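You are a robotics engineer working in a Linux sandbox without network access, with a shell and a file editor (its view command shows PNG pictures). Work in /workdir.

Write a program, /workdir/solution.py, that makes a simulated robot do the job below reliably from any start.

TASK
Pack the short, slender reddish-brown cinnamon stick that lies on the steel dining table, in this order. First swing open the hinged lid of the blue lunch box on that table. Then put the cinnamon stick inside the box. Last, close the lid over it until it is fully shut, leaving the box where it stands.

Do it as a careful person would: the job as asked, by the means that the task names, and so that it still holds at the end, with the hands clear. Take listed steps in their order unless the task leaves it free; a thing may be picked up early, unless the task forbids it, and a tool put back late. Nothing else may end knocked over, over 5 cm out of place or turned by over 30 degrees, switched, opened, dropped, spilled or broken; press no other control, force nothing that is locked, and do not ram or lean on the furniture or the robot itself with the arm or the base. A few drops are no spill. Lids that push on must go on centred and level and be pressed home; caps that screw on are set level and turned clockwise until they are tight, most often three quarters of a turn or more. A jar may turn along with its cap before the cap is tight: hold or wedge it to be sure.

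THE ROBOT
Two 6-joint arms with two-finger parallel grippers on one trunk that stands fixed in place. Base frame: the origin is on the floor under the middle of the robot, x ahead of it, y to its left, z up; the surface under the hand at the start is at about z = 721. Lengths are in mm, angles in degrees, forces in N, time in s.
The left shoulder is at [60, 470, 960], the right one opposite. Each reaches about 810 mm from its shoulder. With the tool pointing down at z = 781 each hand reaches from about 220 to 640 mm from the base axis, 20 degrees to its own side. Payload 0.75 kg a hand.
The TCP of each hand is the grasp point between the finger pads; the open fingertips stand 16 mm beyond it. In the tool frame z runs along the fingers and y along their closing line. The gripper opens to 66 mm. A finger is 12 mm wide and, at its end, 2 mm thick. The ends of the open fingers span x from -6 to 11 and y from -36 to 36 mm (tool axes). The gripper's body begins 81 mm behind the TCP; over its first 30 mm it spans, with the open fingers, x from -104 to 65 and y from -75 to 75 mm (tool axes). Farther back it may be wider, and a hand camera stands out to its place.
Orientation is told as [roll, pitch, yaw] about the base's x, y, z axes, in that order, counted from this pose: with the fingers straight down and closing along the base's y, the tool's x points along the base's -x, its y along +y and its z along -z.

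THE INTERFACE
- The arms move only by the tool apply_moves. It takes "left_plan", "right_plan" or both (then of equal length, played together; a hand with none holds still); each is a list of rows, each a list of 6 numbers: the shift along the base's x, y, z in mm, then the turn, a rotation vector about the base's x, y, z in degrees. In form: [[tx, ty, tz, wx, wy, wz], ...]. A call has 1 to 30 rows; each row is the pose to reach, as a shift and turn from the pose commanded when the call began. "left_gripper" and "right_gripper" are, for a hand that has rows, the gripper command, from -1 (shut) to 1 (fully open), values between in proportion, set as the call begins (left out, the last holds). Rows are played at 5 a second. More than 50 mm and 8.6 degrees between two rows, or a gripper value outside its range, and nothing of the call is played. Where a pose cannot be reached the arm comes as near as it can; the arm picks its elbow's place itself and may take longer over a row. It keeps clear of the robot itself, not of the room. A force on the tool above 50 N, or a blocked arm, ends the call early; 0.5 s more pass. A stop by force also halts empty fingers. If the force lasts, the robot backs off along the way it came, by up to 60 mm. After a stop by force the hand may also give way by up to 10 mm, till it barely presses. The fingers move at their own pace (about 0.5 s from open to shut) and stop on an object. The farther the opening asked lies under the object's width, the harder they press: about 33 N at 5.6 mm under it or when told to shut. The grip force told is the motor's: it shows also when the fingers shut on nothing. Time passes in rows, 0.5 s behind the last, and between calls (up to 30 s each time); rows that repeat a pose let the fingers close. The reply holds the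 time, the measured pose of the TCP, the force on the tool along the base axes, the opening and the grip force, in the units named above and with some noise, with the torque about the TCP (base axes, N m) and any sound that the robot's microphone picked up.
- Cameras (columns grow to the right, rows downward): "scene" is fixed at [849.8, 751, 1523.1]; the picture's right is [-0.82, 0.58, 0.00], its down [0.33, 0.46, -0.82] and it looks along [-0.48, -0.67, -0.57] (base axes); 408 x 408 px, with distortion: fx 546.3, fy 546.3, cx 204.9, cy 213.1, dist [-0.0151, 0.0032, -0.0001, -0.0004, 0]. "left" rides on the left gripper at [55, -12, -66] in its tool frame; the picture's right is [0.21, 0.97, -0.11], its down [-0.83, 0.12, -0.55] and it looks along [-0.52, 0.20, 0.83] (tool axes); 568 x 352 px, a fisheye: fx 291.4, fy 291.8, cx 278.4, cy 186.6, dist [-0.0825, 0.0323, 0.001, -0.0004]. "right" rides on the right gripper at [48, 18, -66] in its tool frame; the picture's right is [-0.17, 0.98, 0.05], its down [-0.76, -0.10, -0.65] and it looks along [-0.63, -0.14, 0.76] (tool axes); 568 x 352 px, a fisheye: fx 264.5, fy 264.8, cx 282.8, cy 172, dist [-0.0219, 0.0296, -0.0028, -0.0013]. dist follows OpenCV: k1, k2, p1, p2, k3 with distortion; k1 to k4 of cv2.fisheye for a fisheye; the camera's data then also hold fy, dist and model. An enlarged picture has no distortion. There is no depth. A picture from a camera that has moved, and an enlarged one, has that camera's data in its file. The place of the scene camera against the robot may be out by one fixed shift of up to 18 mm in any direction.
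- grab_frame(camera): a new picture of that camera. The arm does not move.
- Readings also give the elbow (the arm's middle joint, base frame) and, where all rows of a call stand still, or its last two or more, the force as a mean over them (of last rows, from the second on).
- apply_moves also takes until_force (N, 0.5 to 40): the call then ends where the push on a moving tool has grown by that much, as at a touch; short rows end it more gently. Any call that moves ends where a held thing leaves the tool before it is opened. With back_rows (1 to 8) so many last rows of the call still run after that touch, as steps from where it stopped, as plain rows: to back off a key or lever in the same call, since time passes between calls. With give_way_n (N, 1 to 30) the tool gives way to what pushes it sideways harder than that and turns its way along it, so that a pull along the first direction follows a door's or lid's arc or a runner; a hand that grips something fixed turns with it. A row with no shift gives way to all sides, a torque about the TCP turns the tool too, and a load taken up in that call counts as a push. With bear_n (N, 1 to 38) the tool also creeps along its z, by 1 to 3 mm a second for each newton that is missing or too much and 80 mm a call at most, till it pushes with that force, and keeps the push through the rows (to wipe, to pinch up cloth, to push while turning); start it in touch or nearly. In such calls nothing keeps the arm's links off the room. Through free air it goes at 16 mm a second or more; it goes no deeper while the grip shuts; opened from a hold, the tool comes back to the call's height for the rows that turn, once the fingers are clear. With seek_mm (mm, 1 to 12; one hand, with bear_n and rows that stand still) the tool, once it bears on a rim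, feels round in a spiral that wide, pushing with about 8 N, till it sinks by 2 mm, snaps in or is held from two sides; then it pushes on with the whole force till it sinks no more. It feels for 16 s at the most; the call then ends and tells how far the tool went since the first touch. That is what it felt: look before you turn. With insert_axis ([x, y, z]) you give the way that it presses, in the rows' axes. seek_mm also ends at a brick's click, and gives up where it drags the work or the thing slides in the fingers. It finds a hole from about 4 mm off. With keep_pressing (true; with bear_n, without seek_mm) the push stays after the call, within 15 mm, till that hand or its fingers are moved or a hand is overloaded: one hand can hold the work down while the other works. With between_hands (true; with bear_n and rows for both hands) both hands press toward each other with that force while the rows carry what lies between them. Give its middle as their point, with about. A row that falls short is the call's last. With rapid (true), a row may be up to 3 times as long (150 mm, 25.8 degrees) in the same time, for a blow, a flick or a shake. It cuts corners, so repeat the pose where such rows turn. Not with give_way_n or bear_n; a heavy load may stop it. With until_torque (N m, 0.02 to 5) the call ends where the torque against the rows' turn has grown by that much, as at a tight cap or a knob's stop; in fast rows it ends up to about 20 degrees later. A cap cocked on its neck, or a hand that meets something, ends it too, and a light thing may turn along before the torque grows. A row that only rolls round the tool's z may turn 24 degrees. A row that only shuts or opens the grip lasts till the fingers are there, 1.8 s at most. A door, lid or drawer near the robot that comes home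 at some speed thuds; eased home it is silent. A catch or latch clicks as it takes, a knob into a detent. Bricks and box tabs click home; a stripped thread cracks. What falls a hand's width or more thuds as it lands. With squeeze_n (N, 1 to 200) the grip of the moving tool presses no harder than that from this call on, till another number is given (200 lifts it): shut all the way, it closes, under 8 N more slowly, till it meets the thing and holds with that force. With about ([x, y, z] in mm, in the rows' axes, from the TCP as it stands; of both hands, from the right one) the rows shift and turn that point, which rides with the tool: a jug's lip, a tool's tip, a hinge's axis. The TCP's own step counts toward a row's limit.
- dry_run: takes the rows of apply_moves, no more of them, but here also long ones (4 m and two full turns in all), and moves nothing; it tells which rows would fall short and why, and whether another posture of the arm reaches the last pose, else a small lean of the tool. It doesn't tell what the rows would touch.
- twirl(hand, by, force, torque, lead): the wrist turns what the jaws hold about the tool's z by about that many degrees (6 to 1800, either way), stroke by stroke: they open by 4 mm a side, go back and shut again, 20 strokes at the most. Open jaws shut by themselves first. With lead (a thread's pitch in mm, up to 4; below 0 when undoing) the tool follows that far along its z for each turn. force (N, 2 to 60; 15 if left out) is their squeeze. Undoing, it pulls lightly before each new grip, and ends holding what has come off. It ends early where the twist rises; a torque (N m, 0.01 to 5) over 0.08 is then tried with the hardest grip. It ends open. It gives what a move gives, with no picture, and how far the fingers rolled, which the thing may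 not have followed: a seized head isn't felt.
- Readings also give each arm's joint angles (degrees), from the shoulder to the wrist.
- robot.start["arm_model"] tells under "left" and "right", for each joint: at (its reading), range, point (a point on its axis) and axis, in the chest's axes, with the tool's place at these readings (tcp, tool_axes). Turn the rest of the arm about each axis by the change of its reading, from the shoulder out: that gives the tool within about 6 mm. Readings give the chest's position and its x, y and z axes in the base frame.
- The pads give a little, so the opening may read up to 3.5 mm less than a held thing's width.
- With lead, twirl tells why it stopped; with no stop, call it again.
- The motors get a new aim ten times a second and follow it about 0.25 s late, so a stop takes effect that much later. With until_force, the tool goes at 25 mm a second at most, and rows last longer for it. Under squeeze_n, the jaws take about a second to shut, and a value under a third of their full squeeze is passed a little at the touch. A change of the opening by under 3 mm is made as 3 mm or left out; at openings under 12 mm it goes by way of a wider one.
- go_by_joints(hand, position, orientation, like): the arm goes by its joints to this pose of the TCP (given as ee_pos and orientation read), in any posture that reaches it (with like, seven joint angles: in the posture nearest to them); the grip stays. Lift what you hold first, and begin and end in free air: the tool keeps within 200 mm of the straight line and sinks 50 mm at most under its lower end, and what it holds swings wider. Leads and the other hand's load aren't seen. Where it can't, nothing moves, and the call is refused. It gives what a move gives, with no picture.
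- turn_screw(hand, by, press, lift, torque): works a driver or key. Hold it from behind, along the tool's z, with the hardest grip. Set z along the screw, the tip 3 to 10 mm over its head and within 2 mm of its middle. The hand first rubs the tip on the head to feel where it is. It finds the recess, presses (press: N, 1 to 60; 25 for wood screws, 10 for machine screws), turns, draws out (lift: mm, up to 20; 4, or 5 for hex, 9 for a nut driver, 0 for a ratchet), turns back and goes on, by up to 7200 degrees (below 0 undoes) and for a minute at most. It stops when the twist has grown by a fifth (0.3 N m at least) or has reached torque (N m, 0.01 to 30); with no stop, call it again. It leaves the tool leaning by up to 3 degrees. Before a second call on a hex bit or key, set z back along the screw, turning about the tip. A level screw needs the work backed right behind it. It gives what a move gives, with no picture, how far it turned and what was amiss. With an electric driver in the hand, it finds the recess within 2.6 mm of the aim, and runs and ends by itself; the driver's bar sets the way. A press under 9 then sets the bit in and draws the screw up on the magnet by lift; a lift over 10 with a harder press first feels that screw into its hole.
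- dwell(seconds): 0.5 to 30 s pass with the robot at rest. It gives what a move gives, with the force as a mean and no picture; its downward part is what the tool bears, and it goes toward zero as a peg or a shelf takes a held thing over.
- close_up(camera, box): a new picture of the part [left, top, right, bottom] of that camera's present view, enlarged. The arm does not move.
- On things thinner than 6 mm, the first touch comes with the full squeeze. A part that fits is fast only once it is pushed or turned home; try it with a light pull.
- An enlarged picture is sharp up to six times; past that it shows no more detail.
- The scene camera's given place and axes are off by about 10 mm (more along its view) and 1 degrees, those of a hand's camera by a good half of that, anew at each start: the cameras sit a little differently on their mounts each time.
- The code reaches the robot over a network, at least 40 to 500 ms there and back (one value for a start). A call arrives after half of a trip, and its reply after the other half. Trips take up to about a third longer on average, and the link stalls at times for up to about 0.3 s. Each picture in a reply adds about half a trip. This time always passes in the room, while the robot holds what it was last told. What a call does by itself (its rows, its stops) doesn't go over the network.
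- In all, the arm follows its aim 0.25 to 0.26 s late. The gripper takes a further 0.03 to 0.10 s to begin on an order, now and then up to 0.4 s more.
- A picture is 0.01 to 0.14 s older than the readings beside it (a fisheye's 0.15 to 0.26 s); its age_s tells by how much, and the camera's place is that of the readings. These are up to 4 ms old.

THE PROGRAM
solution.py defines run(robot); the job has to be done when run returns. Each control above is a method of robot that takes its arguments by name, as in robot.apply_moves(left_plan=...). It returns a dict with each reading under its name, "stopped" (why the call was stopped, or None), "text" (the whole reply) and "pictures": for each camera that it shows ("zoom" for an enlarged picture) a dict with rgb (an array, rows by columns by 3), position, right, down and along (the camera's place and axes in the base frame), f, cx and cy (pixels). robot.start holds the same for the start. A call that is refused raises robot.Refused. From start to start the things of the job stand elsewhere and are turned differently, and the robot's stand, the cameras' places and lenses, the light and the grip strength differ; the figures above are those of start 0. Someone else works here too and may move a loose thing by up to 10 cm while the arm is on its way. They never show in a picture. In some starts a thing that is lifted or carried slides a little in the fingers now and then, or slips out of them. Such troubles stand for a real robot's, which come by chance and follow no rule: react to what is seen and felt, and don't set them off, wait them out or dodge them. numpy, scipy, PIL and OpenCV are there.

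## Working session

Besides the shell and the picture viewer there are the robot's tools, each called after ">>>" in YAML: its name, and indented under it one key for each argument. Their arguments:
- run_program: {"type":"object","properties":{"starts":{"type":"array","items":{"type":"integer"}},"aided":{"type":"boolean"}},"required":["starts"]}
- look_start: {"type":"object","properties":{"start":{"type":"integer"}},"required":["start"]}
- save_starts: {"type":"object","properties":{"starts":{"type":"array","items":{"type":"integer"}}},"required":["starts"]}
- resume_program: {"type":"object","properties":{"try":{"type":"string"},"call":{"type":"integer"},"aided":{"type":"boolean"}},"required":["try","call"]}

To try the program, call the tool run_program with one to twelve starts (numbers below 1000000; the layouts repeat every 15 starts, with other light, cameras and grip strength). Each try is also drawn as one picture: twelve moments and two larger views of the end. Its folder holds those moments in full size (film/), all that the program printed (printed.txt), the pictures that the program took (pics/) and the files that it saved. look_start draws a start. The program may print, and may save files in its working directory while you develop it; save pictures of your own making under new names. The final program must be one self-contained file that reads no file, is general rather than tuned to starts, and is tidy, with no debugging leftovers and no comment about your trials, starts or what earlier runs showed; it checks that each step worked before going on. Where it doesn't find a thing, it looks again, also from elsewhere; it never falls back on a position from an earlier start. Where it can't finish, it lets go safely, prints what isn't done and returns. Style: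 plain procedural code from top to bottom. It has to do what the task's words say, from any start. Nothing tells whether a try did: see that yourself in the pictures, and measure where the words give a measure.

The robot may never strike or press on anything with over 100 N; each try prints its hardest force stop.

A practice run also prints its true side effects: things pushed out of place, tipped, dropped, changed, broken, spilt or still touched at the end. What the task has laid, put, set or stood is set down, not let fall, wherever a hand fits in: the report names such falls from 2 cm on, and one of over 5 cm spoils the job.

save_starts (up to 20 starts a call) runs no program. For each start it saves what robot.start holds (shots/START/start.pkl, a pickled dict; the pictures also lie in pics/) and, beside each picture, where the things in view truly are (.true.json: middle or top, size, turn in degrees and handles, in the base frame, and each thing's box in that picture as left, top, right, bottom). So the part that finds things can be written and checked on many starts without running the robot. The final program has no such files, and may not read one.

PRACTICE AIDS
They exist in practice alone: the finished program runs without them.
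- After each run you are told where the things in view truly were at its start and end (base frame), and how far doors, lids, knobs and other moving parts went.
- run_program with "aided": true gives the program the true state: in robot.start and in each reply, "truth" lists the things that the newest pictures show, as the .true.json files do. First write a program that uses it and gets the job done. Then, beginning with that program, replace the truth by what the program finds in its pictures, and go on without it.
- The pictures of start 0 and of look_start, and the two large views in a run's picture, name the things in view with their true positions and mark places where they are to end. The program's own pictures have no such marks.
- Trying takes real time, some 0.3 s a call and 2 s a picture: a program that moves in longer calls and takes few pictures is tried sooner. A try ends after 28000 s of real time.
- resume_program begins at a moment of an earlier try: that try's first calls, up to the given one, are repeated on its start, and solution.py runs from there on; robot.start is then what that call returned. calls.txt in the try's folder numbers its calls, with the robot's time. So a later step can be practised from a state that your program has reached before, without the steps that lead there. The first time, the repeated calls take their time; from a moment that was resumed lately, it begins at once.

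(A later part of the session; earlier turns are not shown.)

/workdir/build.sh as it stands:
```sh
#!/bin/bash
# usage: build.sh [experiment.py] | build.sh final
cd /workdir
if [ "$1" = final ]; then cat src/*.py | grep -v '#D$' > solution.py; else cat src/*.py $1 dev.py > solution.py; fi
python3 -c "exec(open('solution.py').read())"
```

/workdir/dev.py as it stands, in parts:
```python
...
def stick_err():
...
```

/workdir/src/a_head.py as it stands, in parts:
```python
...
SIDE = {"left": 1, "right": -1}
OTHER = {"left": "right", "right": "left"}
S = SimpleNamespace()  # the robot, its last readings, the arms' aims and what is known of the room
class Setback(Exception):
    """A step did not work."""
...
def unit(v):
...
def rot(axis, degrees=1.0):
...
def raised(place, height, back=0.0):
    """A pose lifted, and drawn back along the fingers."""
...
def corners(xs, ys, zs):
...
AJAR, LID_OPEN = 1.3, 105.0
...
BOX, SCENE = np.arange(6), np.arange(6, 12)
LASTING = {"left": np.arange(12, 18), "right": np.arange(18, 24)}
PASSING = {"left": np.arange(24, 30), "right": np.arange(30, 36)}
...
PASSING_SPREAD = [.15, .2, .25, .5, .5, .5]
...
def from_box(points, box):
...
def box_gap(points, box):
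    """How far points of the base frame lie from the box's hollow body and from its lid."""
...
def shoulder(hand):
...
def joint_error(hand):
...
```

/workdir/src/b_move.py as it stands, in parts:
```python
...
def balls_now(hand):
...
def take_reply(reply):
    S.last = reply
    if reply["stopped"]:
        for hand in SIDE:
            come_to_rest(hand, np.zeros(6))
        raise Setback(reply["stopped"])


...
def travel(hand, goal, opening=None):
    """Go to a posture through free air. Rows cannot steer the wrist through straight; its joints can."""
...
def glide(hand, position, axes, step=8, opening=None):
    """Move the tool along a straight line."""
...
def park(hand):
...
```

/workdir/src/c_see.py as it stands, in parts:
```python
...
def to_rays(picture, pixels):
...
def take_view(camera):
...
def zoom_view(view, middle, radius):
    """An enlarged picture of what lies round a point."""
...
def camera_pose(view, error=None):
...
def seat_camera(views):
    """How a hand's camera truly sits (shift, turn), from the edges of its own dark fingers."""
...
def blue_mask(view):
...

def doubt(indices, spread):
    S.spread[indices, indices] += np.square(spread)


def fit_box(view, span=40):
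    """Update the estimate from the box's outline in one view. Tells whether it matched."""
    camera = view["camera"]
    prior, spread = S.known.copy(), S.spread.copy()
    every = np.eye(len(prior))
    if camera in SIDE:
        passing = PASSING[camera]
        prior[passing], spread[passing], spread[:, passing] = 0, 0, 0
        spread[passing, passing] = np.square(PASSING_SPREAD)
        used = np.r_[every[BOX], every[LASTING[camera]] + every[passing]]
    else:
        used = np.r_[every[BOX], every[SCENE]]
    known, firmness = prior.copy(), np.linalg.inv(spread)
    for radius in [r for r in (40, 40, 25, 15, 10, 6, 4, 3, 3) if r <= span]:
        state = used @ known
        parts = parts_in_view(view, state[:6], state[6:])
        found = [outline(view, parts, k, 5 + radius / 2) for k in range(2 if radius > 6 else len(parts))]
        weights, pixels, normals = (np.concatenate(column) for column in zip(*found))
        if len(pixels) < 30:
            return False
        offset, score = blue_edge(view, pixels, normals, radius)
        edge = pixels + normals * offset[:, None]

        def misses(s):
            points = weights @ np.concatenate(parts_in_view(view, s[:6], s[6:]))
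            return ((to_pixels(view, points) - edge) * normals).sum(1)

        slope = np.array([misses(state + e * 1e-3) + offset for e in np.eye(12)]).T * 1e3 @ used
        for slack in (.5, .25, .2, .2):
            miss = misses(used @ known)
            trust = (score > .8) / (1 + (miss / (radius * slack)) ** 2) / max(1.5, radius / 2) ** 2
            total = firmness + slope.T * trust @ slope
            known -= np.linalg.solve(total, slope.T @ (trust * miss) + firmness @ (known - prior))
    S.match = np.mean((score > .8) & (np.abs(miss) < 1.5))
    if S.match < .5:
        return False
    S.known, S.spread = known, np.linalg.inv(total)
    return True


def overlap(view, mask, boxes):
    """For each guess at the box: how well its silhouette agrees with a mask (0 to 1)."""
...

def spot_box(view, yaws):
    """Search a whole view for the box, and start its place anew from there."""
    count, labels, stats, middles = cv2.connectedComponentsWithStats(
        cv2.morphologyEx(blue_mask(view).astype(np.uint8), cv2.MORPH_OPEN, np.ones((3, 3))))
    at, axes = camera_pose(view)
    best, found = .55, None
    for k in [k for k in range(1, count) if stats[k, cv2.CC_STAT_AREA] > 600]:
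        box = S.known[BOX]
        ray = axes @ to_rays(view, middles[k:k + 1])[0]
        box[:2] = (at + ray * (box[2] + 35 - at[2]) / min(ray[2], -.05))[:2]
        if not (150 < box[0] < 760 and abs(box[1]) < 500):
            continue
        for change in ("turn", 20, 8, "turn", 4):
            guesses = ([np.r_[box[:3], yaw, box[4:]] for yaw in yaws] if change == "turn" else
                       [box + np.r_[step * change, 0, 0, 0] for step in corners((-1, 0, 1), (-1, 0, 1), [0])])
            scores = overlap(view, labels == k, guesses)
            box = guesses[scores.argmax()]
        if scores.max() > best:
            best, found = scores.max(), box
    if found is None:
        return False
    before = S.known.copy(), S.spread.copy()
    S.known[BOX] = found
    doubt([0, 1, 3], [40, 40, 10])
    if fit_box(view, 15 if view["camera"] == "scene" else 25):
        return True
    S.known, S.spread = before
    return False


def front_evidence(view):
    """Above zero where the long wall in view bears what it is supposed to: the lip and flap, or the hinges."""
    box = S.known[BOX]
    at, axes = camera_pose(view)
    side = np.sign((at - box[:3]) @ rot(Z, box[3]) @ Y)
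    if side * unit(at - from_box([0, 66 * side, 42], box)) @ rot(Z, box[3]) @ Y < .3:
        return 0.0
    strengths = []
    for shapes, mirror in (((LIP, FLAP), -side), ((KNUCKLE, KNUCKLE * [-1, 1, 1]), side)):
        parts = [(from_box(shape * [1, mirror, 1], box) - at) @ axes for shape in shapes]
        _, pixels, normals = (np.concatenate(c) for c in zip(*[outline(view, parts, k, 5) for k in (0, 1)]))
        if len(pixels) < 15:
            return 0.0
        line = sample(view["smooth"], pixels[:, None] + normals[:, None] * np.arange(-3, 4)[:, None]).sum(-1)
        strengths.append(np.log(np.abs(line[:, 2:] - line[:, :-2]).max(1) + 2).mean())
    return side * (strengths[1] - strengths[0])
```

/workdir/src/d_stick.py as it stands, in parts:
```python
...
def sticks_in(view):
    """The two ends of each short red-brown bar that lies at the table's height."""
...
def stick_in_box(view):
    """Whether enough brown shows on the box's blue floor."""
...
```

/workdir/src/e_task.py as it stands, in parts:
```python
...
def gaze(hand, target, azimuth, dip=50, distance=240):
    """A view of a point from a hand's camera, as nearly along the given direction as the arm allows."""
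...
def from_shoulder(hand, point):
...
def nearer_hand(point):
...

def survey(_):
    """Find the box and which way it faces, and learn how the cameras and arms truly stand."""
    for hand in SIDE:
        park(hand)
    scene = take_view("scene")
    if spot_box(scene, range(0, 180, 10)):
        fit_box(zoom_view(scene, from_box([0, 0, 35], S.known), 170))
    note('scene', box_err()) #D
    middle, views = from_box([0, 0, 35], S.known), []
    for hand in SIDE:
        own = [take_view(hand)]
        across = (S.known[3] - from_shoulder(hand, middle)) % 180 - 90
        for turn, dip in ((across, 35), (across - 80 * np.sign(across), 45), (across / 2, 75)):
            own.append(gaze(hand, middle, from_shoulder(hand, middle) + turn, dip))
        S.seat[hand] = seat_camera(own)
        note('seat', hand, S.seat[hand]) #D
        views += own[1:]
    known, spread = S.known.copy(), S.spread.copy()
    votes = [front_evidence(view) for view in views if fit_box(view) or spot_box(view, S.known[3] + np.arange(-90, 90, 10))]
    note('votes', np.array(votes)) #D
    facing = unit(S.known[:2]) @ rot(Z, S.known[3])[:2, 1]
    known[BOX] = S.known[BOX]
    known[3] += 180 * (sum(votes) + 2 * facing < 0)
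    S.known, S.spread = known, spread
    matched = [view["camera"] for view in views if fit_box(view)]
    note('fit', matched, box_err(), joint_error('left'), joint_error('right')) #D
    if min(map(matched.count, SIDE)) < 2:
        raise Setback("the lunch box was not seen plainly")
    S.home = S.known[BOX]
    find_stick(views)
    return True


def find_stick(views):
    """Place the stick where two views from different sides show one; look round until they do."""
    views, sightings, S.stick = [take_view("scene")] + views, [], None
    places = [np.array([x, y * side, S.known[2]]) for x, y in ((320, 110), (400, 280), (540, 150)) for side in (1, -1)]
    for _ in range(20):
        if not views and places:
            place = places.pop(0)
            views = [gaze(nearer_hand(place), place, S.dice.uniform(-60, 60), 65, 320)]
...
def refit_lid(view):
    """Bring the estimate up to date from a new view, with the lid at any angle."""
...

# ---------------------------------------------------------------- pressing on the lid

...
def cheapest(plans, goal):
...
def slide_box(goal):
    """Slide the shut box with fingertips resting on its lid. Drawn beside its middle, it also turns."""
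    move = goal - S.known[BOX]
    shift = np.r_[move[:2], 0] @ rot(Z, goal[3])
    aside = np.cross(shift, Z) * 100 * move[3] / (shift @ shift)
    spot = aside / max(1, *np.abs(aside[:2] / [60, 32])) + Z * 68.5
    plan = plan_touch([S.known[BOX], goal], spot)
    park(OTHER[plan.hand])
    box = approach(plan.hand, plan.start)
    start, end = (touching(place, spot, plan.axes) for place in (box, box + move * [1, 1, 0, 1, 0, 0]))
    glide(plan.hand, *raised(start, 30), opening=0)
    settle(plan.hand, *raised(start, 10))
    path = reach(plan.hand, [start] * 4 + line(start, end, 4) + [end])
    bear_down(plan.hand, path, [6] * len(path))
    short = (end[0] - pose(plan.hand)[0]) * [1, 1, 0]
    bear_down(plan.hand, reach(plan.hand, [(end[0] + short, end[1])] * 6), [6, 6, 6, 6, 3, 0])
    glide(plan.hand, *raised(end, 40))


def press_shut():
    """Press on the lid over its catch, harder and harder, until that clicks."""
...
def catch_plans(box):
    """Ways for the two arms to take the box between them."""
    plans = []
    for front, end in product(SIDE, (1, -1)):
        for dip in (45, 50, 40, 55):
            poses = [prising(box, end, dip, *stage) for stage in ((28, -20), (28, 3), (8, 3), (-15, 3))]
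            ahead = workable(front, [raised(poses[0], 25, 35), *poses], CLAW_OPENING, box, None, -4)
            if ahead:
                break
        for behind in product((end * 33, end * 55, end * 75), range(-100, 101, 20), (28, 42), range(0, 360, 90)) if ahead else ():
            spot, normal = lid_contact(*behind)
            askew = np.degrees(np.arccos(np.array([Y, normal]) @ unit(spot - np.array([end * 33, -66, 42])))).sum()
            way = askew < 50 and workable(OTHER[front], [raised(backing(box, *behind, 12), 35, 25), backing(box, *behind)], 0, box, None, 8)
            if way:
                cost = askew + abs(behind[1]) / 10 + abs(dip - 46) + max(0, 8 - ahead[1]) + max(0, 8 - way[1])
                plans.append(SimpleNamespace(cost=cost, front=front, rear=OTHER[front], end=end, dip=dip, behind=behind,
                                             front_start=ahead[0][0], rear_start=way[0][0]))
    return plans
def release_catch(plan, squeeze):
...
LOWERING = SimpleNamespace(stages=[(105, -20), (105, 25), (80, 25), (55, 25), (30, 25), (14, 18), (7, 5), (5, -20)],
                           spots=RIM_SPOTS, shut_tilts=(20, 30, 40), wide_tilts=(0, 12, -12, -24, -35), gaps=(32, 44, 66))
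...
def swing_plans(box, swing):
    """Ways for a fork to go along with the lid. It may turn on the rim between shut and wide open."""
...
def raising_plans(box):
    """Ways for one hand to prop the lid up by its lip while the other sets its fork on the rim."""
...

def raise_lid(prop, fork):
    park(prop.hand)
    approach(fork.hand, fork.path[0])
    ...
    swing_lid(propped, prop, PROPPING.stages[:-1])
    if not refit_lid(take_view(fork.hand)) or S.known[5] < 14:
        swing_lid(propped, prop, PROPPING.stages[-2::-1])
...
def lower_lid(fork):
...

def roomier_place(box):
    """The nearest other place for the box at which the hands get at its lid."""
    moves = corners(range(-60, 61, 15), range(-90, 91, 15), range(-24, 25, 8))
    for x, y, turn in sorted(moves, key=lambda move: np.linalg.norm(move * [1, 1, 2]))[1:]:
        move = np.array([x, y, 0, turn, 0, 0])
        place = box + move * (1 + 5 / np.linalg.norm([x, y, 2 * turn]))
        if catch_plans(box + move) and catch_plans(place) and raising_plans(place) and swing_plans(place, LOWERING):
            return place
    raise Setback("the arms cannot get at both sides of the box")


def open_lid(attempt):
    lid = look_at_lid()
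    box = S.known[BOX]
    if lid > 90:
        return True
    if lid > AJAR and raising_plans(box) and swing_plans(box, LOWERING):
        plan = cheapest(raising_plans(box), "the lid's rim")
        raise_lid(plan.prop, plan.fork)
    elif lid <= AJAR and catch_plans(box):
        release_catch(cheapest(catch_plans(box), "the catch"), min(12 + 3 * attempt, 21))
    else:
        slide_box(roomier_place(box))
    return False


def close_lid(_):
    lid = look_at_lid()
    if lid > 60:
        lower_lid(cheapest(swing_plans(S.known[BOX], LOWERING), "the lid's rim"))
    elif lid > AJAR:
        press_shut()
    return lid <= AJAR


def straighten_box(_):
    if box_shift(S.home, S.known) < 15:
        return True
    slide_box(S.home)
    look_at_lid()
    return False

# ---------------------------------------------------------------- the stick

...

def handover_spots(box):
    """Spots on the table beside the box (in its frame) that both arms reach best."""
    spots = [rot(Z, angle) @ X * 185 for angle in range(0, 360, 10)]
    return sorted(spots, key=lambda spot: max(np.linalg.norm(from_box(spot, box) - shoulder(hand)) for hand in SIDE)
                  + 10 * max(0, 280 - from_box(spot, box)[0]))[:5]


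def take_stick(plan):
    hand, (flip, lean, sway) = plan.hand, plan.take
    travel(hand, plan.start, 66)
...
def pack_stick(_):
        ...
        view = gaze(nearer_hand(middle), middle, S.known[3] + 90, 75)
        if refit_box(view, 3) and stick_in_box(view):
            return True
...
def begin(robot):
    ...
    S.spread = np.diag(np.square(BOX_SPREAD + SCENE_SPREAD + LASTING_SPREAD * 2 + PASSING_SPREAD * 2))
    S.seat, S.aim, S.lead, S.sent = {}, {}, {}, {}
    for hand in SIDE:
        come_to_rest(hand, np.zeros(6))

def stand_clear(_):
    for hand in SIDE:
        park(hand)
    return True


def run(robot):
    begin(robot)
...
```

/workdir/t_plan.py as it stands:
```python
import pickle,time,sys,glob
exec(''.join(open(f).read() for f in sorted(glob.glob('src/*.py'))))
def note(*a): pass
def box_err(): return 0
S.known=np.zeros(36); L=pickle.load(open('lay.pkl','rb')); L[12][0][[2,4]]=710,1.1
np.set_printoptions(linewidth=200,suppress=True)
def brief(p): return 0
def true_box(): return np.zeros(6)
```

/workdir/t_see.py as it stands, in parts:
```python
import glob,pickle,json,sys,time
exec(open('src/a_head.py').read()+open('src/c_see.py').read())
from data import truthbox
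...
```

View /workdir/pics/a.png

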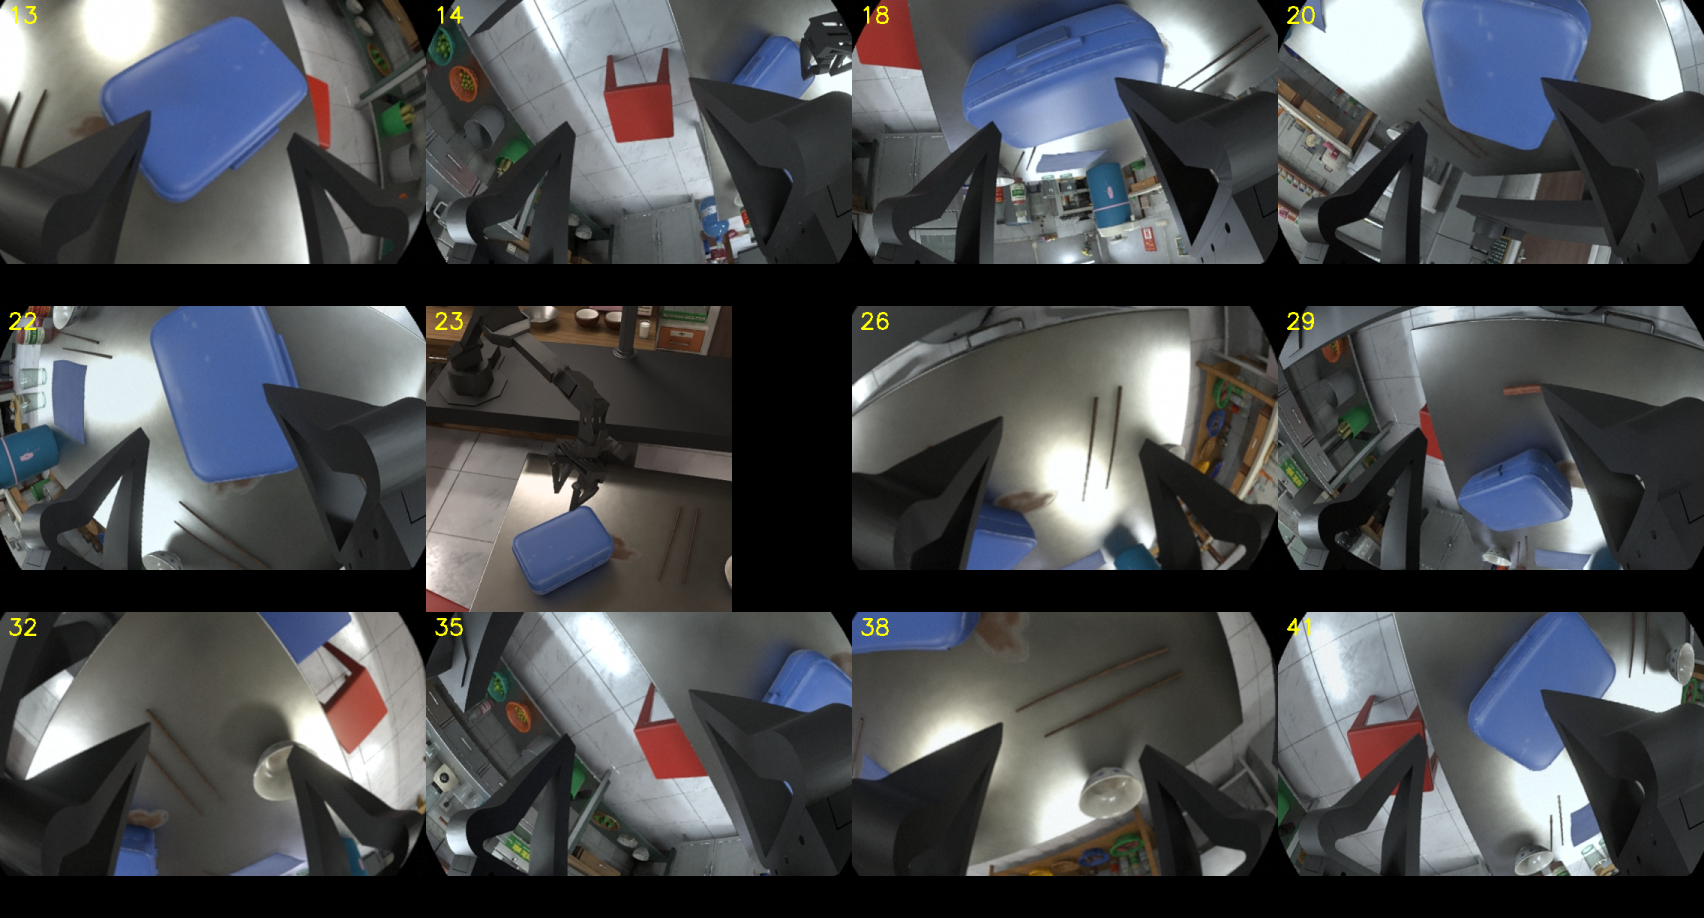

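```bash
cd /workdir && python3 - <<'E'
s=open('src/c_see.py').read()
s=s.replace('''def doubt(indices, spread):
    S.spread[indices, indices] += np.square(spread)


def fit_box(view, span=40):
    """Update the estimate from the box's outline in one view. Tells whether it matched."""
    camera = view["camera"]
    prior, spread = S.known.copy(), S.spread.copy()
    every = np.eye(len(prior))
    if camera in SIDE:
        passing = PASSING[camera]
        prior[passing], spread[passing], spread[:, passing] = 0, 0, 0
        spread[passing, passing] = np.square(PASSING_SPREAD)
        used = np.r_[every[BOX], every[LASTING[camera]] + every[passing]]
''','''def fit_box(view, box, doubt, span=25):
    """The estimate that the box's outline in a view gives, from a guess whose place is in doubt by so much."""
    camera = view["camera"]
    prior, spread = np.r_[box, S.known[6:]], S.spread.copy()
    every = np.eye(len(prior))
    spread[5], spread[:, 5] = 0, 0
    spread[BOX, BOX] += np.square([doubt, doubt, 0, doubt / 2, 0, {0: .3, AJAR: 3, LID_OPEN: 2}.get(box[5], 12)])
    if camera in SIDE:
        passing = PASSING[camera]
        prior[passing], spread[passing], spread[:, passing] = 0, 0, 0
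        spread[passing, passing] = np.square(PASSING_SPREAD)
        used = np.r_[every[BOX], every[LASTING[camera]] + every[passing]]
''')
s=s.replace('''        if len(pixels) < 30:
            return False
''','''        if len(pixels) < 30:
            return None
''')
s=s.replace('''    S.match = np.mean((score > .8) & (np.abs(miss) < 1.5))
    if S.match < .5:
        return False
    S.known, S.spread = known, np.linalg.inv(total)
    return True
''','''    return SimpleNamespace(known=known, spread=np.linalg.inv(total), match=np.mean((score > .8) & (np.abs(miss) < 1.5)))


def adopt(fits):
    """Take over the first fit that matches well, or else the best. Tells whether any matched."""
    S.match = .55
    for fit in filter(None, fits):
        if fit.match > S.match:
            S.known, S.spread, S.match = fit.known, fit.spread, fit.match
        if S.match > .82:
            break
    return S.match > .55
''')
a=s.index('def spot_box'); b=s.index('def front_evidence')
s=s[:a]+'''def spot_box(view, lid, turns):
    """Search a whole view for the box, turned by any of these angles, and fit it there."""
    count, labels, stats, middles = cv2.connectedComponentsWithStats(
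        cv2.morphologyEx(blue_mask(view).astype(np.uint8), cv2.MORPH_OPEN, np.ones((3, 3))))
    at, axes = camera_pose(view)
    best, found = .55, None
    for k in [k for k in range(1, count) if stats[k, cv2.CC_STAT_AREA] > 600]:
        box = np.r_[S.known[:5], lid]
        ray = axes @ to_rays(view, middles[k:k + 1])[0]
        box[:2] = (at + ray * (box[2] + 35 - at[2]) / min(ray[2], -.05))[:2]
        if not (150 < box[0] < 760 and abs(box[1]) < 500):
            continue
        for change in ("turn", 20, 20, 8, "turn", 4):
            guesses = ([np.r_[box[:3], S.known[3] + turn, box[4:]] for turn in turns] if change == "turn" else
                       [box + np.r_[step * change, 0, 0, 0] for step in corners((-1, 0, 1), (-1, 0, 1), [0])])
            scores = overlap(view, labels == k, guesses)
            box = guesses[scores.argmax()]
        if scores.max() > best:
            best, found = scores.max(), box
    return None if found is None else fit_box(view, found, 40, 15 if view["camera"] == "scene" else 25)


def box_fits(view, lids, doubt, turn=60):
    """Fits for these angles of the lid: first where the box is supposed to be, then wherever it shows."""
    yield from (fit_box(view, np.r_[S.known[:5], lid], doubt, 25 if doubt else 40) for lid in lids)
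    yield from (spot_box(view, lid, range(-turn, turn + 1, 10)) for lid in lids)


'''+s[b:]
s=s.replace('''    S.match = .55
    for fit in filter(None, fits):
        if fit.match > S.match:
            S.known, S.spread, S.match = fit.known, fit.spread, fit.match
        if S.match > .82:
            break
    return S.match > .55
''','''    best = SimpleNamespace(known=S.known, spread=S.spread, match=.5)
    for fit in filter(None, fits):
        if fit.match > best.match + .04:
            best = fit
        if best.match > .82:
            break
    S.known, S.spread = best.known, best.spread
    S.match = best.match #D
    return best.match > .5
''')
open('src/c_see.py','w').write(s)

s=open('src/e_task.py').read()
a=s.index('def survey'); b=s.index('# ---------------------------------------------------------------- pressing')
s=s[:a]+'''def survey(_):
    """Find the box and which way it faces, and learn how the cameras and arms truly stand."""
    stand_clear()
    scene = take_view("scene")
    if adopt([spot_box(scene, 0, range(0, 180, 10))]):
        adopt(box_fits(zoom_view(scene, from_box([0, 0, 35], S.known), 170), [0], 0))
    note('scene', box_err()) #D
    middle, views = from_box([0, 0, 35], S.known), []
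    for hand in SIDE:
        own = [take_view(hand)]
        across = (S.known[3] - from_shoulder(hand, middle)) % 180 - 90
        for turn, dip in ((across, 35), (across - 80 * np.sign(across), 45), (across / 2, 75)):
            own.append(gaze(hand, middle, from_shoulder(hand, middle) + turn, dip))
        S.seat[hand] = seat_camera(own)
        note('seat', hand, S.seat[hand]) #D
        views += own[1:]
    known, spread = S.known.copy(), S.spread
    votes = [front_evidence(view) for view in views if adopt(box_fits(view, [0], 0, 90))]
    note('votes', np.array(votes)) #D
    facing = unit(S.known[:2]) @ rot(Z, S.known[3])[:2, 1]
    known[BOX] = S.known[BOX]
    known[3] += 180 * (sum(votes) + 2 * facing < 0)
    S.known, S.spread = known, spread
    matched = [view["camera"] for view in views if adopt([fit_box(view, S.known[BOX], 0, 40)])]
    note('fit', matched, box_err(), joint_error('left'), joint_error('right')) #D
    if min(map(matched.count, SIDE)) < 2:
        raise Setback("the lunch box was not seen plainly")
    S.home = S.known[BOX]
    find_stick(views)
    return True


def find_stick(views):
    """Place the stick where two views from different sides show one; look round until they do."""
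    stand_clear()
    views, sightings, S.stick = [take_view("scene")] + views, [], None
    places = [np.array([x, y * side, S.known[2]]) for x, y in ((320, 80), (320, 200), (480, 100), (480, 260))
              for side in (1, -1)] * 2
    for _ in range(24):
        if not views and places:
            place = places.pop(0)
            views = [gaze(nearer_hand(place), place, S.dice.uniform(-60, 60), 65, 320)]
        if not views:
            break
        view = views.pop(0)
        for ends in sticks_in(view):
            sight = unit(ends.mean(0) - camera_pose(view)[0])
            for other, other_sight in sightings:
                parallel = abs(unit(ends[1] - ends[0]) @ unit(other[1] - other[0])) > .95
                if parallel and np.linalg.norm((ends - other).mean(0)) < 40 and sight @ other_sight < .95:
                    S.stick = ends
                    note('stick', stick_err()) #D
                    return
            sightings.append((ends, sight))
            places.insert(0, ends.mean(0))
    raise Setback("the cinnamon stick was not found")


def box_shift(first, second):
    """How far the box's ends lie apart in two of its places."""
    ends = [[-50, 0, 0], [50, 0, 0]]
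    return np.linalg.norm((from_box(ends, first) - from_box(ends, second))[:, :2], axis=1).max()


def refit_box(view, lids):
    """Bring the estimate up to date from a new view. A box that others have moved belongs where it stands now."""
    before = S.known[BOX]
    seen = adopt(box_fits(view, lids, 8 if S.touched else 1))
    note('check', view['camera'], seen, S.match, box_err(), view['camera'] in SIDE and joint_error(view['camera'])) #D
    if box_shift(before, S.known) > 20 and not S.touched:
        S.home += S.known[BOX] - before
    S.touched &= not seen
    return seen


def likely_lids(view):
    lids = [AJAR, 15, 30, 45, 60, 80, LID_OPEN]
    scores = overlap(view, blue_mask(view), [np.r_[S.known[:5], lid] for lid in lids])
    return dict.fromkeys([lids[scores.argmax()], AJAR, LID_OPEN])


def look_at_lid():
    """Look at the box from its front. Tells by how much its lid is open."""
    first = nearer_hand(from_box([0, -200, 0], S.known))
    for hand, turn, dip, distance in ((first, 0, 35, 260), (first, 35, 45, 340), (OTHER[first], -35, 45, 340)):
        view = gaze(hand, from_box([0, 0, 45 + S.known[5] / 3], S.known), S.known[3] + 90 + turn, dip, distance)
        if refit_box(view, likely_lids(view)):
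            note('LID', S.known[5], true_box()[5]) #D
            return S.known[5]
    raise Setback("the lunch box is out of sight")


def approach(hand, start):
    """Go to the posture that a piece of work starts from, and make sure that the box is still in its place."""
    travel(hand, start, 66)
    before = S.known[BOX]
    if not refit_box(take_view(hand), before[5:]):
        raise Setback("the %s hand does not see the box" % hand)
    if box_shift(before, S.known) > 20:
        raise Setback("the box has been moved")
    return S.known[BOX]


'''+s[b:]
s=s.replace("np.cross(shift, Z) * 100 *","np.cross(shift, Z) * 160 *")
s=s.replace("    glide(plan.hand, *raised(end, 40))\n","    S.known[[0, 1, 3]] += move[[0, 1, 3]]\n    glide(plan.hand, *raised(end, 40))\n")
s=s.replace("(end * 33, end * 55, end * 75)","(end * 33, end * 42)")
s=s.replace('''def stand_clear(_):
    for hand in SIDE:
        park(hand)
    return True


''','')
s=s.replace("    S.seat, S.aim, S.lead, S.sent = {}, {}, {}, {}\n","    S.seat, S.aim, S.lead, S.sent, S.touched = {}, {}, {}, {}, False\n")
open('src/e_task.py','w').write(s)
s=open('src/b_move.py').read()
s=s.rstrip('\n')+'''


def stand_clear(_=None):
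    for hand in SIDE:
        park(hand)
    return True


'''
s=s.replace("    S.last = reply\n","    S.last = reply\n    S.touched |= any(box_gap(balls_now(hand)[0], S.known).min() < 10 for hand in SIDE)\n")
open('src/b_move.py','w').write(s)
E
grep -n "spread\[BOX, BOX\]" src/c_see.py
```

```text
209:    spread[BOX, BOX] += np.square([doubt, doubt, 0, doubt / 2, 0, {0: .3, AJAR: 3, LID_OPEN: 2}.get(box[5], 12)])
```

```bash
cd /workdir && python3 - <<'E'
s=open('src/c_see.py').read()
s=s.replace('''def fit_box(view, box, doubt, span=25):
    """The estimate that the box's outline in a view gives, from a guess whose place is in doubt by so much."""''','''def fit_box(view, box, place_doubt, lid_doubt, span):
    """The estimate that the box's outline in a view gives, from a guess that is in doubt by so much."""''')
s=s.replace("np.square([doubt, doubt, 0, doubt / 2, 0, {0: .3, AJAR: 3, LID_OPEN: 2}.get(box[5], 12)])","np.square([place_doubt, place_doubt, 0, place_doubt / 2, 0, lid_doubt])")
s=s.replace("def spot_box(view, lid, turns):","def spot_box(view, lid, lid_doubt, turns):")
s=s.replace("fit_box(view, found, 40, 15 if","fit_box(view, found, 40, lid_doubt, 15 if")
a=s.index('def box_fits'); b=s.index('def front_evidence')
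s=s[:a]+'''def box_fits(view, lids, doubt, turn=60):
    """Fits for these lid angles, each with its doubt: where the box is supposed to be, then wherever it shows."""
    yield from (fit_box(view, np.r_[S.known[:5], lid], doubt, lids[lid], 25 if doubt else 40) for lid in lids)
    yield from (spot_box(view, lid, lids[lid], range(-turn, turn + 1, 10)) for lid in lids)


'''+s[b:]
open('src/c_see.py','w').write(s)
s=open('src/e_task.py').read()
s=s.replace("spot_box(scene, 0, range","spot_box(scene, 0, .3, range").replace("170), [0], 0))","170), {0: .3}, 0))").replace("box_fits(view, [0], 0, 90)","box_fits(view, {0: .3}, 0, 90)").replace("fit_box(view, S.known[BOX], 0, 40)","fit_box(view, S.known[BOX], 0, .3, 40)")
s=s.replace("dict.fromkeys([lids[scores.argmax()], AJAR, LID_OPEN])","{lids[scores.argmax()]: 12, AJAR: 3, LID_OPEN: 2}")
s=s.replace("refit_box(take_view(hand), before[5:])","refit_box(take_view(hand), {before[5]: .3 + before[5] / 60})")
s=s.replace('''            note('LID', S.known[5], true_box()[5]) #D
            return S.known[5]''','''            note('LID', S.known[5], true_box()[5]) #D
            S.known[5] *= S.known[5] > AJAR
            return S.known[5]''')
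s=s.replace("Tells by how much its lid is open.","Tells by how much its lid is open: 0 if it is latched.")
s=s.replace("if not refit_lid(take_view(fork.hand)) or S.known[5] < 14:","if not refit_box(take_view(fork.hand), {22: 8, AJAR: 3}) or S.known[5] < 14:")
a=s.index('def roomier_place'); b=s.index('# ---------------------------------------------------------------- the stick')
s=s[:a]+'''def roomier_place(box):
    """The nearest other place for the box at which the hands get at its lid, even after a slide that falls short."""
    for distance, azimuth, turn in product(range(25, 130, 10), range(0, 360, 20), (0, -.18, .18)):
        move = np.r_[rot(Z, azimuth) @ X, turn, 0, 0]
        place = box + move * distance
        if (catch_plans(place - 9 * move) and catch_plans(place)
                and raising_plans(place) and swing_plans(place, LOWERING)):
            return place
    raise Setback("the arms cannot get at both sides of the box")


def open_lid(attempt):
    lid = look_at_lid()
    box = S.known[BOX]
    if lid > 90:
        return True
    plans = swing_plans(box, LOWERING) and raising_plans(box) if lid else catch_plans(box)
    if not plans:
        slide_box(roomier_place(box))
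    elif lid:
        raise_lid(cheapest(plans, "the lid's rim"))
    else:
        release_catch(cheapest(plans, "the catch"), min(12 + 3 * attempt, 21))
    return False


def close_lid(_):
    lid = look_at_lid()
    if lid > 60:
        lower_lid(cheapest(swing_plans(S.known[BOX], LOWERING), "the lid's rim"))
    elif lid:
        press_shut()
    return not lid


def straighten_box(attempt):
    if attempt:
        look_at_lid()
    off = S.known[BOX] - S.home
    if np.linalg.norm(off[:2]) < 12 and abs(off[3]) < 12:
        return True
    slide_box(S.home)
    return False


'''+s[b:]
s=s.replace('''def raise_lid(prop, fork):
''','''def raise_lid(plan):
    prop, fork = plan.prop, plan.fork
''')
s=s.replace("refit_box(view, 3) and stick_in_box(view)","refit_box(view, {LID_OPEN: 2}) and stick_in_box(view)")
a=s.index('def handover_spots'); b=s.index('def take_stick')
s=s[:a]+'''def handover_spots(box):
    """Spots on the table clear of the box (in its frame) that both arms reach best."""
    spots = corners(range(280, 521, 30), range(-60, 61, 20), [box[2]])
    spots = spots[np.minimum(box_gap(spots + Z * 30, box), box_gap(spots + Z * 150, box) - 30) > 55]
    spots = sorted(spots, key=lambda spot: max(np.linalg.norm(spot - shoulder(hand)) for hand in SIDE))
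    return [(spot - box[:3]) @ rot(Z, box[3]) / box[4] for spot in spots[:4]]


'''+s[b:]
open('src/e_task.py','w').write(s)
E
./build.sh; cat > t_n2.py <<'E'
from t_plan import *
S.dice=np.random.default_rng(0)
for k in map(int,sys.argv[1:]):
    box0,stick=L[k]; box=np.r_[box0[:5],0.]; S.stick=np.array(stick); P=catch_plans(box); t=time.time()
    if P: print(k,'ok',len(P),round(min(p.cost for p in P))); continue
    p=roomier_place(box); P=catch_plans(p); print(k,(p-box)[[0,1,3]].round(),len(P),round(min(p.cost for p in P)),round(time.time()-t),'stick gap',box_gap(S.stick,p).min().round(),flush=True)
E
(python3 t_n2.py 0 1 2 3 4 5 6 8 9 10 > /tmp/a.txt &  python3 t_n2.py 7 11 12 13 14 > /tmp/b.txt; wait); cat /tmp/a.txt /tmp/b.txt; cat t_h.py
```

```text
0 ok 95 9
1 ok 55 16
2 ok 51 15
3 ok 28 19
4 [-42.  15.  -8.] 6 33 12 stick gap 116.0
5 ok 4 29
6 [35.  0.  0.] 8 42 8 stick gap 91.0
8 ok 19 30
9 [-22.  39.   8.] 66 14 6 stick gap 54.0
10 ok 5 32
7 [-43. -74.  15.] 20 21 22 stick gap 36.0
11 ok 86 9
12 ok 6 32
13 ok 4 44
14 [ 6. 34.  6.] 31 14 4 stick gap 32.0
from t_plan import *
S.dice=np.random.default_rng(0); rng=np.random.default_rng(1)
for k in map(int,sys.argv[1:]):
    box,stick=L[k]; box=np.r_[box[:5],105.]; out=[]; t=time.time()
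    for j in range(8):
        while 1:
            m=np.mean(stick,0)+(j>0)*rot(Z,rng.uniform(0,360))@X*rng.uniform(40,100)
            if m[0]>235 and box_gap(m[None],box)[0]>40: break
        S.stick=m+(np.array(stick)-np.mean(stick,0))@rot(Z,(j>0)*rng.uniform(-30,30))
        P=packing_plans(box,S.stick,FLOOR_SPOTS); r=''
        if not P:
            P=packing_plans(box,S.stick,handover_spots(box)); r='H'
            if P:
                p=min(P,key=lambda p:p.cost); m2=from_box(p.lay[0],box); m2[2]=m[2]; S.stick=m2+np.outer([-28,28],rot(Z,box[3]+p.lay[1])@X); r+=str(m2[:2].round()); P=packing_plans(box,S.stick,FLOOR_SPOTS)
        out.append(r+(str(round(min(p.cost for p in P))) if P else 'FAIL%s'%m[:2].round()))
    print(k,*out,'t',round(time.time()-t),flush=True)
```

```bash
cd /workdir && python3 - <<'E'
s=open('src/e_task.py').read()
s=s.replace("if (catch_plans(place - 9 * move) and catch_plans(place)","if (box_gap(S.stick, place).min() > 30 and catch_plans(place - 9 * move) and catch_plans(place)")
open('src/e_task.py','w').write(s)
E
./build.sh; (python3 t_h.py 0 3 4 7 > /tmp/a.txt &  python3 t_h.py 11 10 2 14 > /tmp/b.txt; wait); cat /tmp/a.txt /tmp/b.txt
```

```text
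0 16 18 17 16 22 19 20 18 t 6
3 22 22 23 22 20 20 22 20 t 3
4 32 33 32 31 31 32 30 31 t 3
7 4 4 11 11 5 3 4 3 t 4
11 H[280.   0.]16 HFAIL[387. 122.] HFAIL[361.  84.] H[280.  20.]16 37 39 49 38 t 5
10 31 H[280.   0.]10 26 14 H[280.   0.]8 H[280.   0.]9 15 23 t 19
2 12 13 11 15 13 10 11 19 t 5
14 3 4 10 14 14 10 22 10 t 7
```

>>> run_program:
  starts: [103,109,112,111,115,117,119,106]
  aided: true

```text
start 103: the program ran to its end; ended at 451 s after 181 calls; force stops 0; side effects: none; picture: runs/046_start103/film.png
truly, at the start (base frame, mm): lunch box lid middle [490.0, -139.0, 782.0], turned to -0.0 degrees (shut 0.0, open 105.0); cinnamon quill middle [294.0, -134.0, 726.0], turned -149.0 degrees; lunch box middle [493.0, -138.0, 740.0], turned -69.0 degrees; chopstick middle [433.0, 23.0, 723.0], turned -5.0 degrees; chopstick middle [432.0, 9.0, 723.0], turned -5.0 degrees; used rice bowl middle [489.0, 130.0, 747.0], turned -87.0 degrees
truly, at the end (base frame, mm): lunch box lid middle [490.0, -143.0, 782.0], turned to -0.0 degrees (shut 0.0, open 105.0); cinnamon quill middle [509.0, -136.0, 730.0], turned -159.0 degrees; lunch box top [492.0, -142.0, 724.0], turned -69.0 degrees; used rice bowl middle [489.0, 130.0, 747.0], turned -87.0 degrees; lunch box middle [492.0, -142.0, 740.0], turned -69.0 degrees
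truly, parts that move: lunch box lid turns from 0 (shut) to 105 (open) degrees: -0 at the start, -0 to 105 on the way, -0 at the end; table drawer slides from 0 (shut) to 255 (open) mm: 0 at the start, 0 to 0 on the way, 0 at the end
Done: find the box and the stick
Done: open the lid
Done: lay the stick in the box
Done: shut the lid
Done: leave the box in its place

start 109: the program ran to its end; ended at 523 s after 209 calls; force stops 0; side effects: none; picture: runs/046_start109/film.png
truly, at the start (base frame, mm): lunch box lid middle [552.0, -23.0, 784.0], turned to -0.0 degrees (shut 0.0, open 105.0); cinnamon quill middle [343.0, 143.0, 723.0], turned 128.0 degrees; chopstick middle [400.0, 277.0, 720.0], turned -4.0 degrees; chopstick middle [401.0, 291.0, 720.0], turned -4.0 degrees; used rice bowl middle [408.0, 376.0, 744.0], turned -94.0 degrees; lunch box middle [555.0, -23.0, 739.0], turned -93.0 degrees
truly, at the end (base frame, mm): lunch box lid middle [554.0, -19.0, 784.0], turned to -0.0 degrees (shut 0.0, open 105.0); cinnamon quill middle [538.0, 26.0, 726.0], turned -82.0 degrees; lunch box top [557.0, -19.0, 721.0], turned -91.0 degrees; used rice bowl middle [408.0, 376.0, 744.0], turned -94.0 degrees; chopstick middle [401.0, 291.0, 720.0], turned -4.0 degrees; chopstick middle [400.0, 277.0, 720.0], turned -4.0 degrees
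truly, parts that move: lunch box lid turns from 0 (shut) to 105 (open) degrees: -0 at the start, -0 to 105 on the way, -0 at the end; table drawer slides from 0 (shut) to 255 (open) mm: 0 at the start, 0 to 0 on the way, 0 at the end
Done: find the box and the stick
Done: open the lid
Done: lay the stick in the box
Done: shut the lid
Done: leave the box in its place

start 112: the program ran to its end; ended at 514 s after 186 calls; force stops 0; side effects: none; picture: runs/046_start112/film.png
truly, at the start (base frame, mm): lunch box lid middle [511.0, 223.0, 790.0], turned to -0.0 degrees (shut 0.0, open 105.0); cinnamon quill middle [310.0, 202.0, 727.0], turned 111.0 degrees; used rice bowl middle [357.0, 471.0, 748.0], turned -104.0 degrees; lunch box middle [513.0, 224.0, 743.0], turned -66.0 degrees; chopstick middle [420.0, 371.0, 724.0], turned 4.0 degrees; chopstick middle [419.0, 385.0, 724.0], turned 4.0 degrees; table drawer middle [416.0, 173.0, 624.0], slid to 0.0 (shut 0.0, open 255.0)
truly, at the end (base frame, mm): lunch box lid middle [465.0, 211.0, 790.0], turned to -0.0 degrees (shut 0.0, open 105.0); cinnamon quill middle [468.0, 193.0, 731.0], turned 175.0 degrees; used rice bowl middle [357.0, 471.0, 748.0], turned -104.0 degrees; chopstick middle [420.0, 371.0, 724.0], turned 4.0 degrees; chopstick middle [419.0, 385.0, 724.0], turned 4.0 degrees; lunch box middle [467.0, 212.0, 743.0], turned -63.0 degrees
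truly, parts that move: lunch box lid turns from 0 (shut) to 105 (open) degrees: -0 at the start, -0 to 105 on the way, -0 at the end; table drawer slides from 0 (shut) to 255 (open) mm: 0 at the start, 0 to 0 on the way, 0 at the end
Done: find the box and the stick
Done: open the lid
Done: lay the stick in the box
Done: shut the lid
Setback: the box has been moved
Done: leave the box in its place

start 111: the program ran to its end; ended at 598 s after 247 calls; force stops 0; side effects: none; picture: runs/046_start111/film.png
truly, at the start (base frame, mm): lunch box lid middle [347.0, 107.0, 785.0], turned to -0.0 degrees (shut 0.0, open 105.0); cinnamon quill middle [247.0, -63.0, 728.0], turned -45.0 degrees; lunch box top [349.0, 107.0, 726.0], turned -87.0 degrees; lunch box middle [349.0, 107.0, 743.0], turned -87.0 degrees; chopstick middle [309.0, 251.0, 726.0], turned 3.0 degrees; chopstick middle [308.0, 265.0, 726.0], turned 3.0 degrees; used rice bowl middle [291.0, 376.0, 749.0], turned -93.0 degrees; table drawer middle [360.0, 132.0, 626.0], slid to 0.0 (shut 0.0, open 255.0)
truly, at the end (base frame, mm): lunch box lid middle [366.0, 109.0, 785.0], turned to -0.0 degrees (shut 0.0, open 105.0); cinnamon quill middle [372.0, 102.0, 732.0], turned 2.0 degrees; used rice bowl middle [291.0, 376.0, 749.0], turned -93.0 degrees; chopstick middle [308.0, 265.0, 726.0], turned 3.0 degrees; chopstick middle [309.0, 251.0, 726.0], turned 3.0 degrees; lunch box middle [368.0, 109.0, 743.0], turned -87.0 degrees
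truly, parts that move: lunch box lid turns from 0 (shut) to 105 (open) degrees: -0 at the start, -0 to 105 on the way, -0 at the end; table drawer slides from 0 (shut) to 255 (open) mm: 0 at the start, 0 to 0 on the way, 0 at the end
Done: find the box and the stick
Done: open the lid
Done: lay the stick in the box
Done: shut the lid
Not done: leave the box in its place

start 115: the program ran to its end; ended at 505 s after 233 calls; force stops 0; side effects: none; picture: runs/046_start115/film.png
truly, at the start (base frame, mm): lunch box lid middle [543.0, -141.0, 797.0], turned to -0.0 degrees (shut 0.0, open 105.0); cinnamon quill middle [419.0, 64.0, 732.0], turned 134.0 degrees; chopstick middle [556.0, 163.0, 729.0], turned 6.0 degrees; lunch box middle [546.0, -139.0, 749.0], turned -48.0 degrees; chopstick middle [517.0, 262.0, 729.0], turned 1.0 degrees; table drawer middle [419.0, 87.0, 629.0], slid to 0.0 (shut 0.0, open 255.0); used rice bowl middle [510.0, 356.0, 752.0], turned -124.0 degrees
truly, at the end (base frame, mm): lunch box lid middle [543.0, -138.0, 797.0], turned to -0.0 degrees (shut 0.0, open 105.0); cinnamon quill middle [548.0, -114.0, 736.0], turned 43.0 degrees; chopstick middle [517.0, 262.0, 729.0], turned 1.0 degrees; lunch box middle [545.0, -136.0, 749.0], turned -46.0 degrees; chopstick middle [556.0, 163.0, 729.0], turned 6.0 degrees
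truly, parts that move: lunch box lid turns from 0 (shut) to 105 (open) degrees: -0 at the start, -0 to 105 on the way, -0 at the end; table drawer slides from 0 (shut) to 255 (open) mm: 0 at the start, 0 to 0 on the way, 0 at the end
Done: find the box and the stick
Done: open the lid
Done: lay the stick in the box
Done: shut the lid
Done: leave the box in its place

start 117: the program ran to its end; ended at 526 s after 238 calls; force stops 0; side effects: none; picture: runs/046_start117/film.png
truly, at the start (base frame, mm): lunch box lid middle [536.0, -102.0, 780.0], turned to -0.0 degrees (shut 0.0, open 105.0); cinnamon quill middle [321.0, -83.0, 717.0], turned -171.0 degrees; chopstick middle [459.0, 164.0, 713.0], turned -16.0 degrees; chopstick middle [458.0, 217.0, 713.0], turned -13.0 degrees; lunch box middle [538.0, -100.0, 733.0], turned -53.0 degrees
truly, at the end (base frame, mm): lunch box lid middle [541.0, -103.0, 780.0], turned to -0.0 degrees (shut 0.0, open 105.0); cinnamon quill middle [543.0, -107.0, 721.0], turned 130.0 degrees; chopstick middle [458.0, 217.0, 713.0], turned -13.0 degrees; used rice bowl middle [552.0, 331.0, 737.0], turned -73.0 degrees; chopstick middle [459.0, 164.0, 713.0], turned -16.0 degrees
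truly, parts that move: lunch box lid turns from 0 (shut) to 105 (open) degrees: -0 at the start, -0 to 105 on the way, -0 at the end; table drawer slides from 0 (shut) to 255 (open) mm: 0 at the start, 0 to 0 on the way, 0 at the end
Done: find the box and the stick
Done: open the lid
Done: lay the stick in the box
Done: shut the lid
Done: leave the box in its place

start 119: the program ran to its end; ended at 560 s after 233 calls; force stops 0; side effects: none; picture: runs/046_start119/film.png
truly, at the start (base frame, mm): lunch box lid middle [348.0, -170.0, 790.0], turned to -0.0 degrees (shut 0.0, open 105.0); cinnamon quill middle [294.0, -12.0, 730.0], turned -126.0 degrees; lunch box top [347.0, -172.0, 728.0], turned 157.0 degrees; chopstick middle [371.0, 154.0, 727.0], turned -4.0 degrees; chopstick middle [372.0, 168.0, 727.0], turned -4.0 degrees; lunch box middle [347.0, -172.0, 745.0], turned 157.0 degrees; used rice bowl middle [379.0, 253.0, 751.0], turned -94.0 degrees; table drawer middle [396.0, 31.0, 627.0], slid to 0.0 (shut 0.0, open 255.0)
truly, at the end (base frame, mm): lunch box lid middle [348.0, -168.0, 790.0], turned to -0.0 degrees (shut 0.0, open 105.0); cinnamon quill middle [367.0, -149.0, 734.0], turned 61.0 degrees; used rice bowl middle [379.0, 253.0, 751.0], turned -94.0 degrees; lunch box middle [347.0, -171.0, 745.0], turned 156.0 degrees; chopstick middle [372.0, 168.0, 727.0], turned -4.0 degrees; chopstick middle [371.0, 154.0, 727.0], turned -4.0 degrees
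truly, parts that move: lunch box lid turns from 0 (shut) to 105 (open) degrees: -0 at the start, -0 to 105 on the way, -0 at the end; table drawer slides from 0 (shut) to 255 (open) mm: 0 at the start, 0 to 0 on the way, 0 at the end
Setback: the lunch box was not seen plainly
Setback: row 1 steps farther than a row can; nothing moved
Done: find the box and the stick
Done: open the lid
Done: lay the stick in the box
Done: shut the lid
Done: leave the box in its place

start 106: the program ran to its end; ended at 447 s after 151 calls; force stops 0; side effects: lunch box was pushed out of place; picture: runs/046_start106/film.png
truly, at the start (base frame, mm): lunch box lid middle [508.0, -63.0, 786.0], turned to -0.0 degrees (shut 0.0, open 105.0); cinnamon quill middle [262.0, 42.0, 729.0], turned -127.0 degrees; chopstick middle [412.0, 176.0, 726.0], turned 10.0 degrees; chopstick middle [429.0, 109.0, 726.0], turned -4.0 degrees; used rice bowl middle [417.0, 265.0, 749.0], turned -94.0 degrees; lunch box middle [508.0, -65.0, 743.0], turned -178.0 degrees; table drawer middle [351.0, 112.0, 626.0], slid to 0.0 (shut 0.0, open 255.0)
truly, at the end (base frame, mm): lunch box lid middle [593.0, 4.0, 786.0], turned to -0.0 degrees (shut 0.0, open 105.0); cinnamon quill middle [262.0, 42.0, 729.0], turned -127.0 degrees; lunch box top [593.0, 2.0, 727.0], turned -166.0 degrees; used rice bowl middle [417.0, 265.0, 749.0], turned -94.0 degrees; chopstick middle [412.0, 176.0, 726.0], turned 10.0 degrees; chopstick middle [429.0, 109.0, 726.0], turned -4.0 degrees
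truly, parts that move: lunch box lid turns from 0 (shut) to 105 (open) degrees: -0 at the start, -0 to -0 on the way, -0 at the end; table drawer slides from 0 (shut) to 255 (open) mm: 0 at the start, 0 to 0 on the way, 0 at the end
Done: find the box and the stick
Setback: no arm reaches the lid's top
Setback: no arm reaches the lid's top
Setback: no arm reaches the lid's top
Setback: no arm reaches the lid's top
Not done: open the lid
Not done: lay the stick in the box
Not done: shut the lid
Not done: leave the box in its place
```

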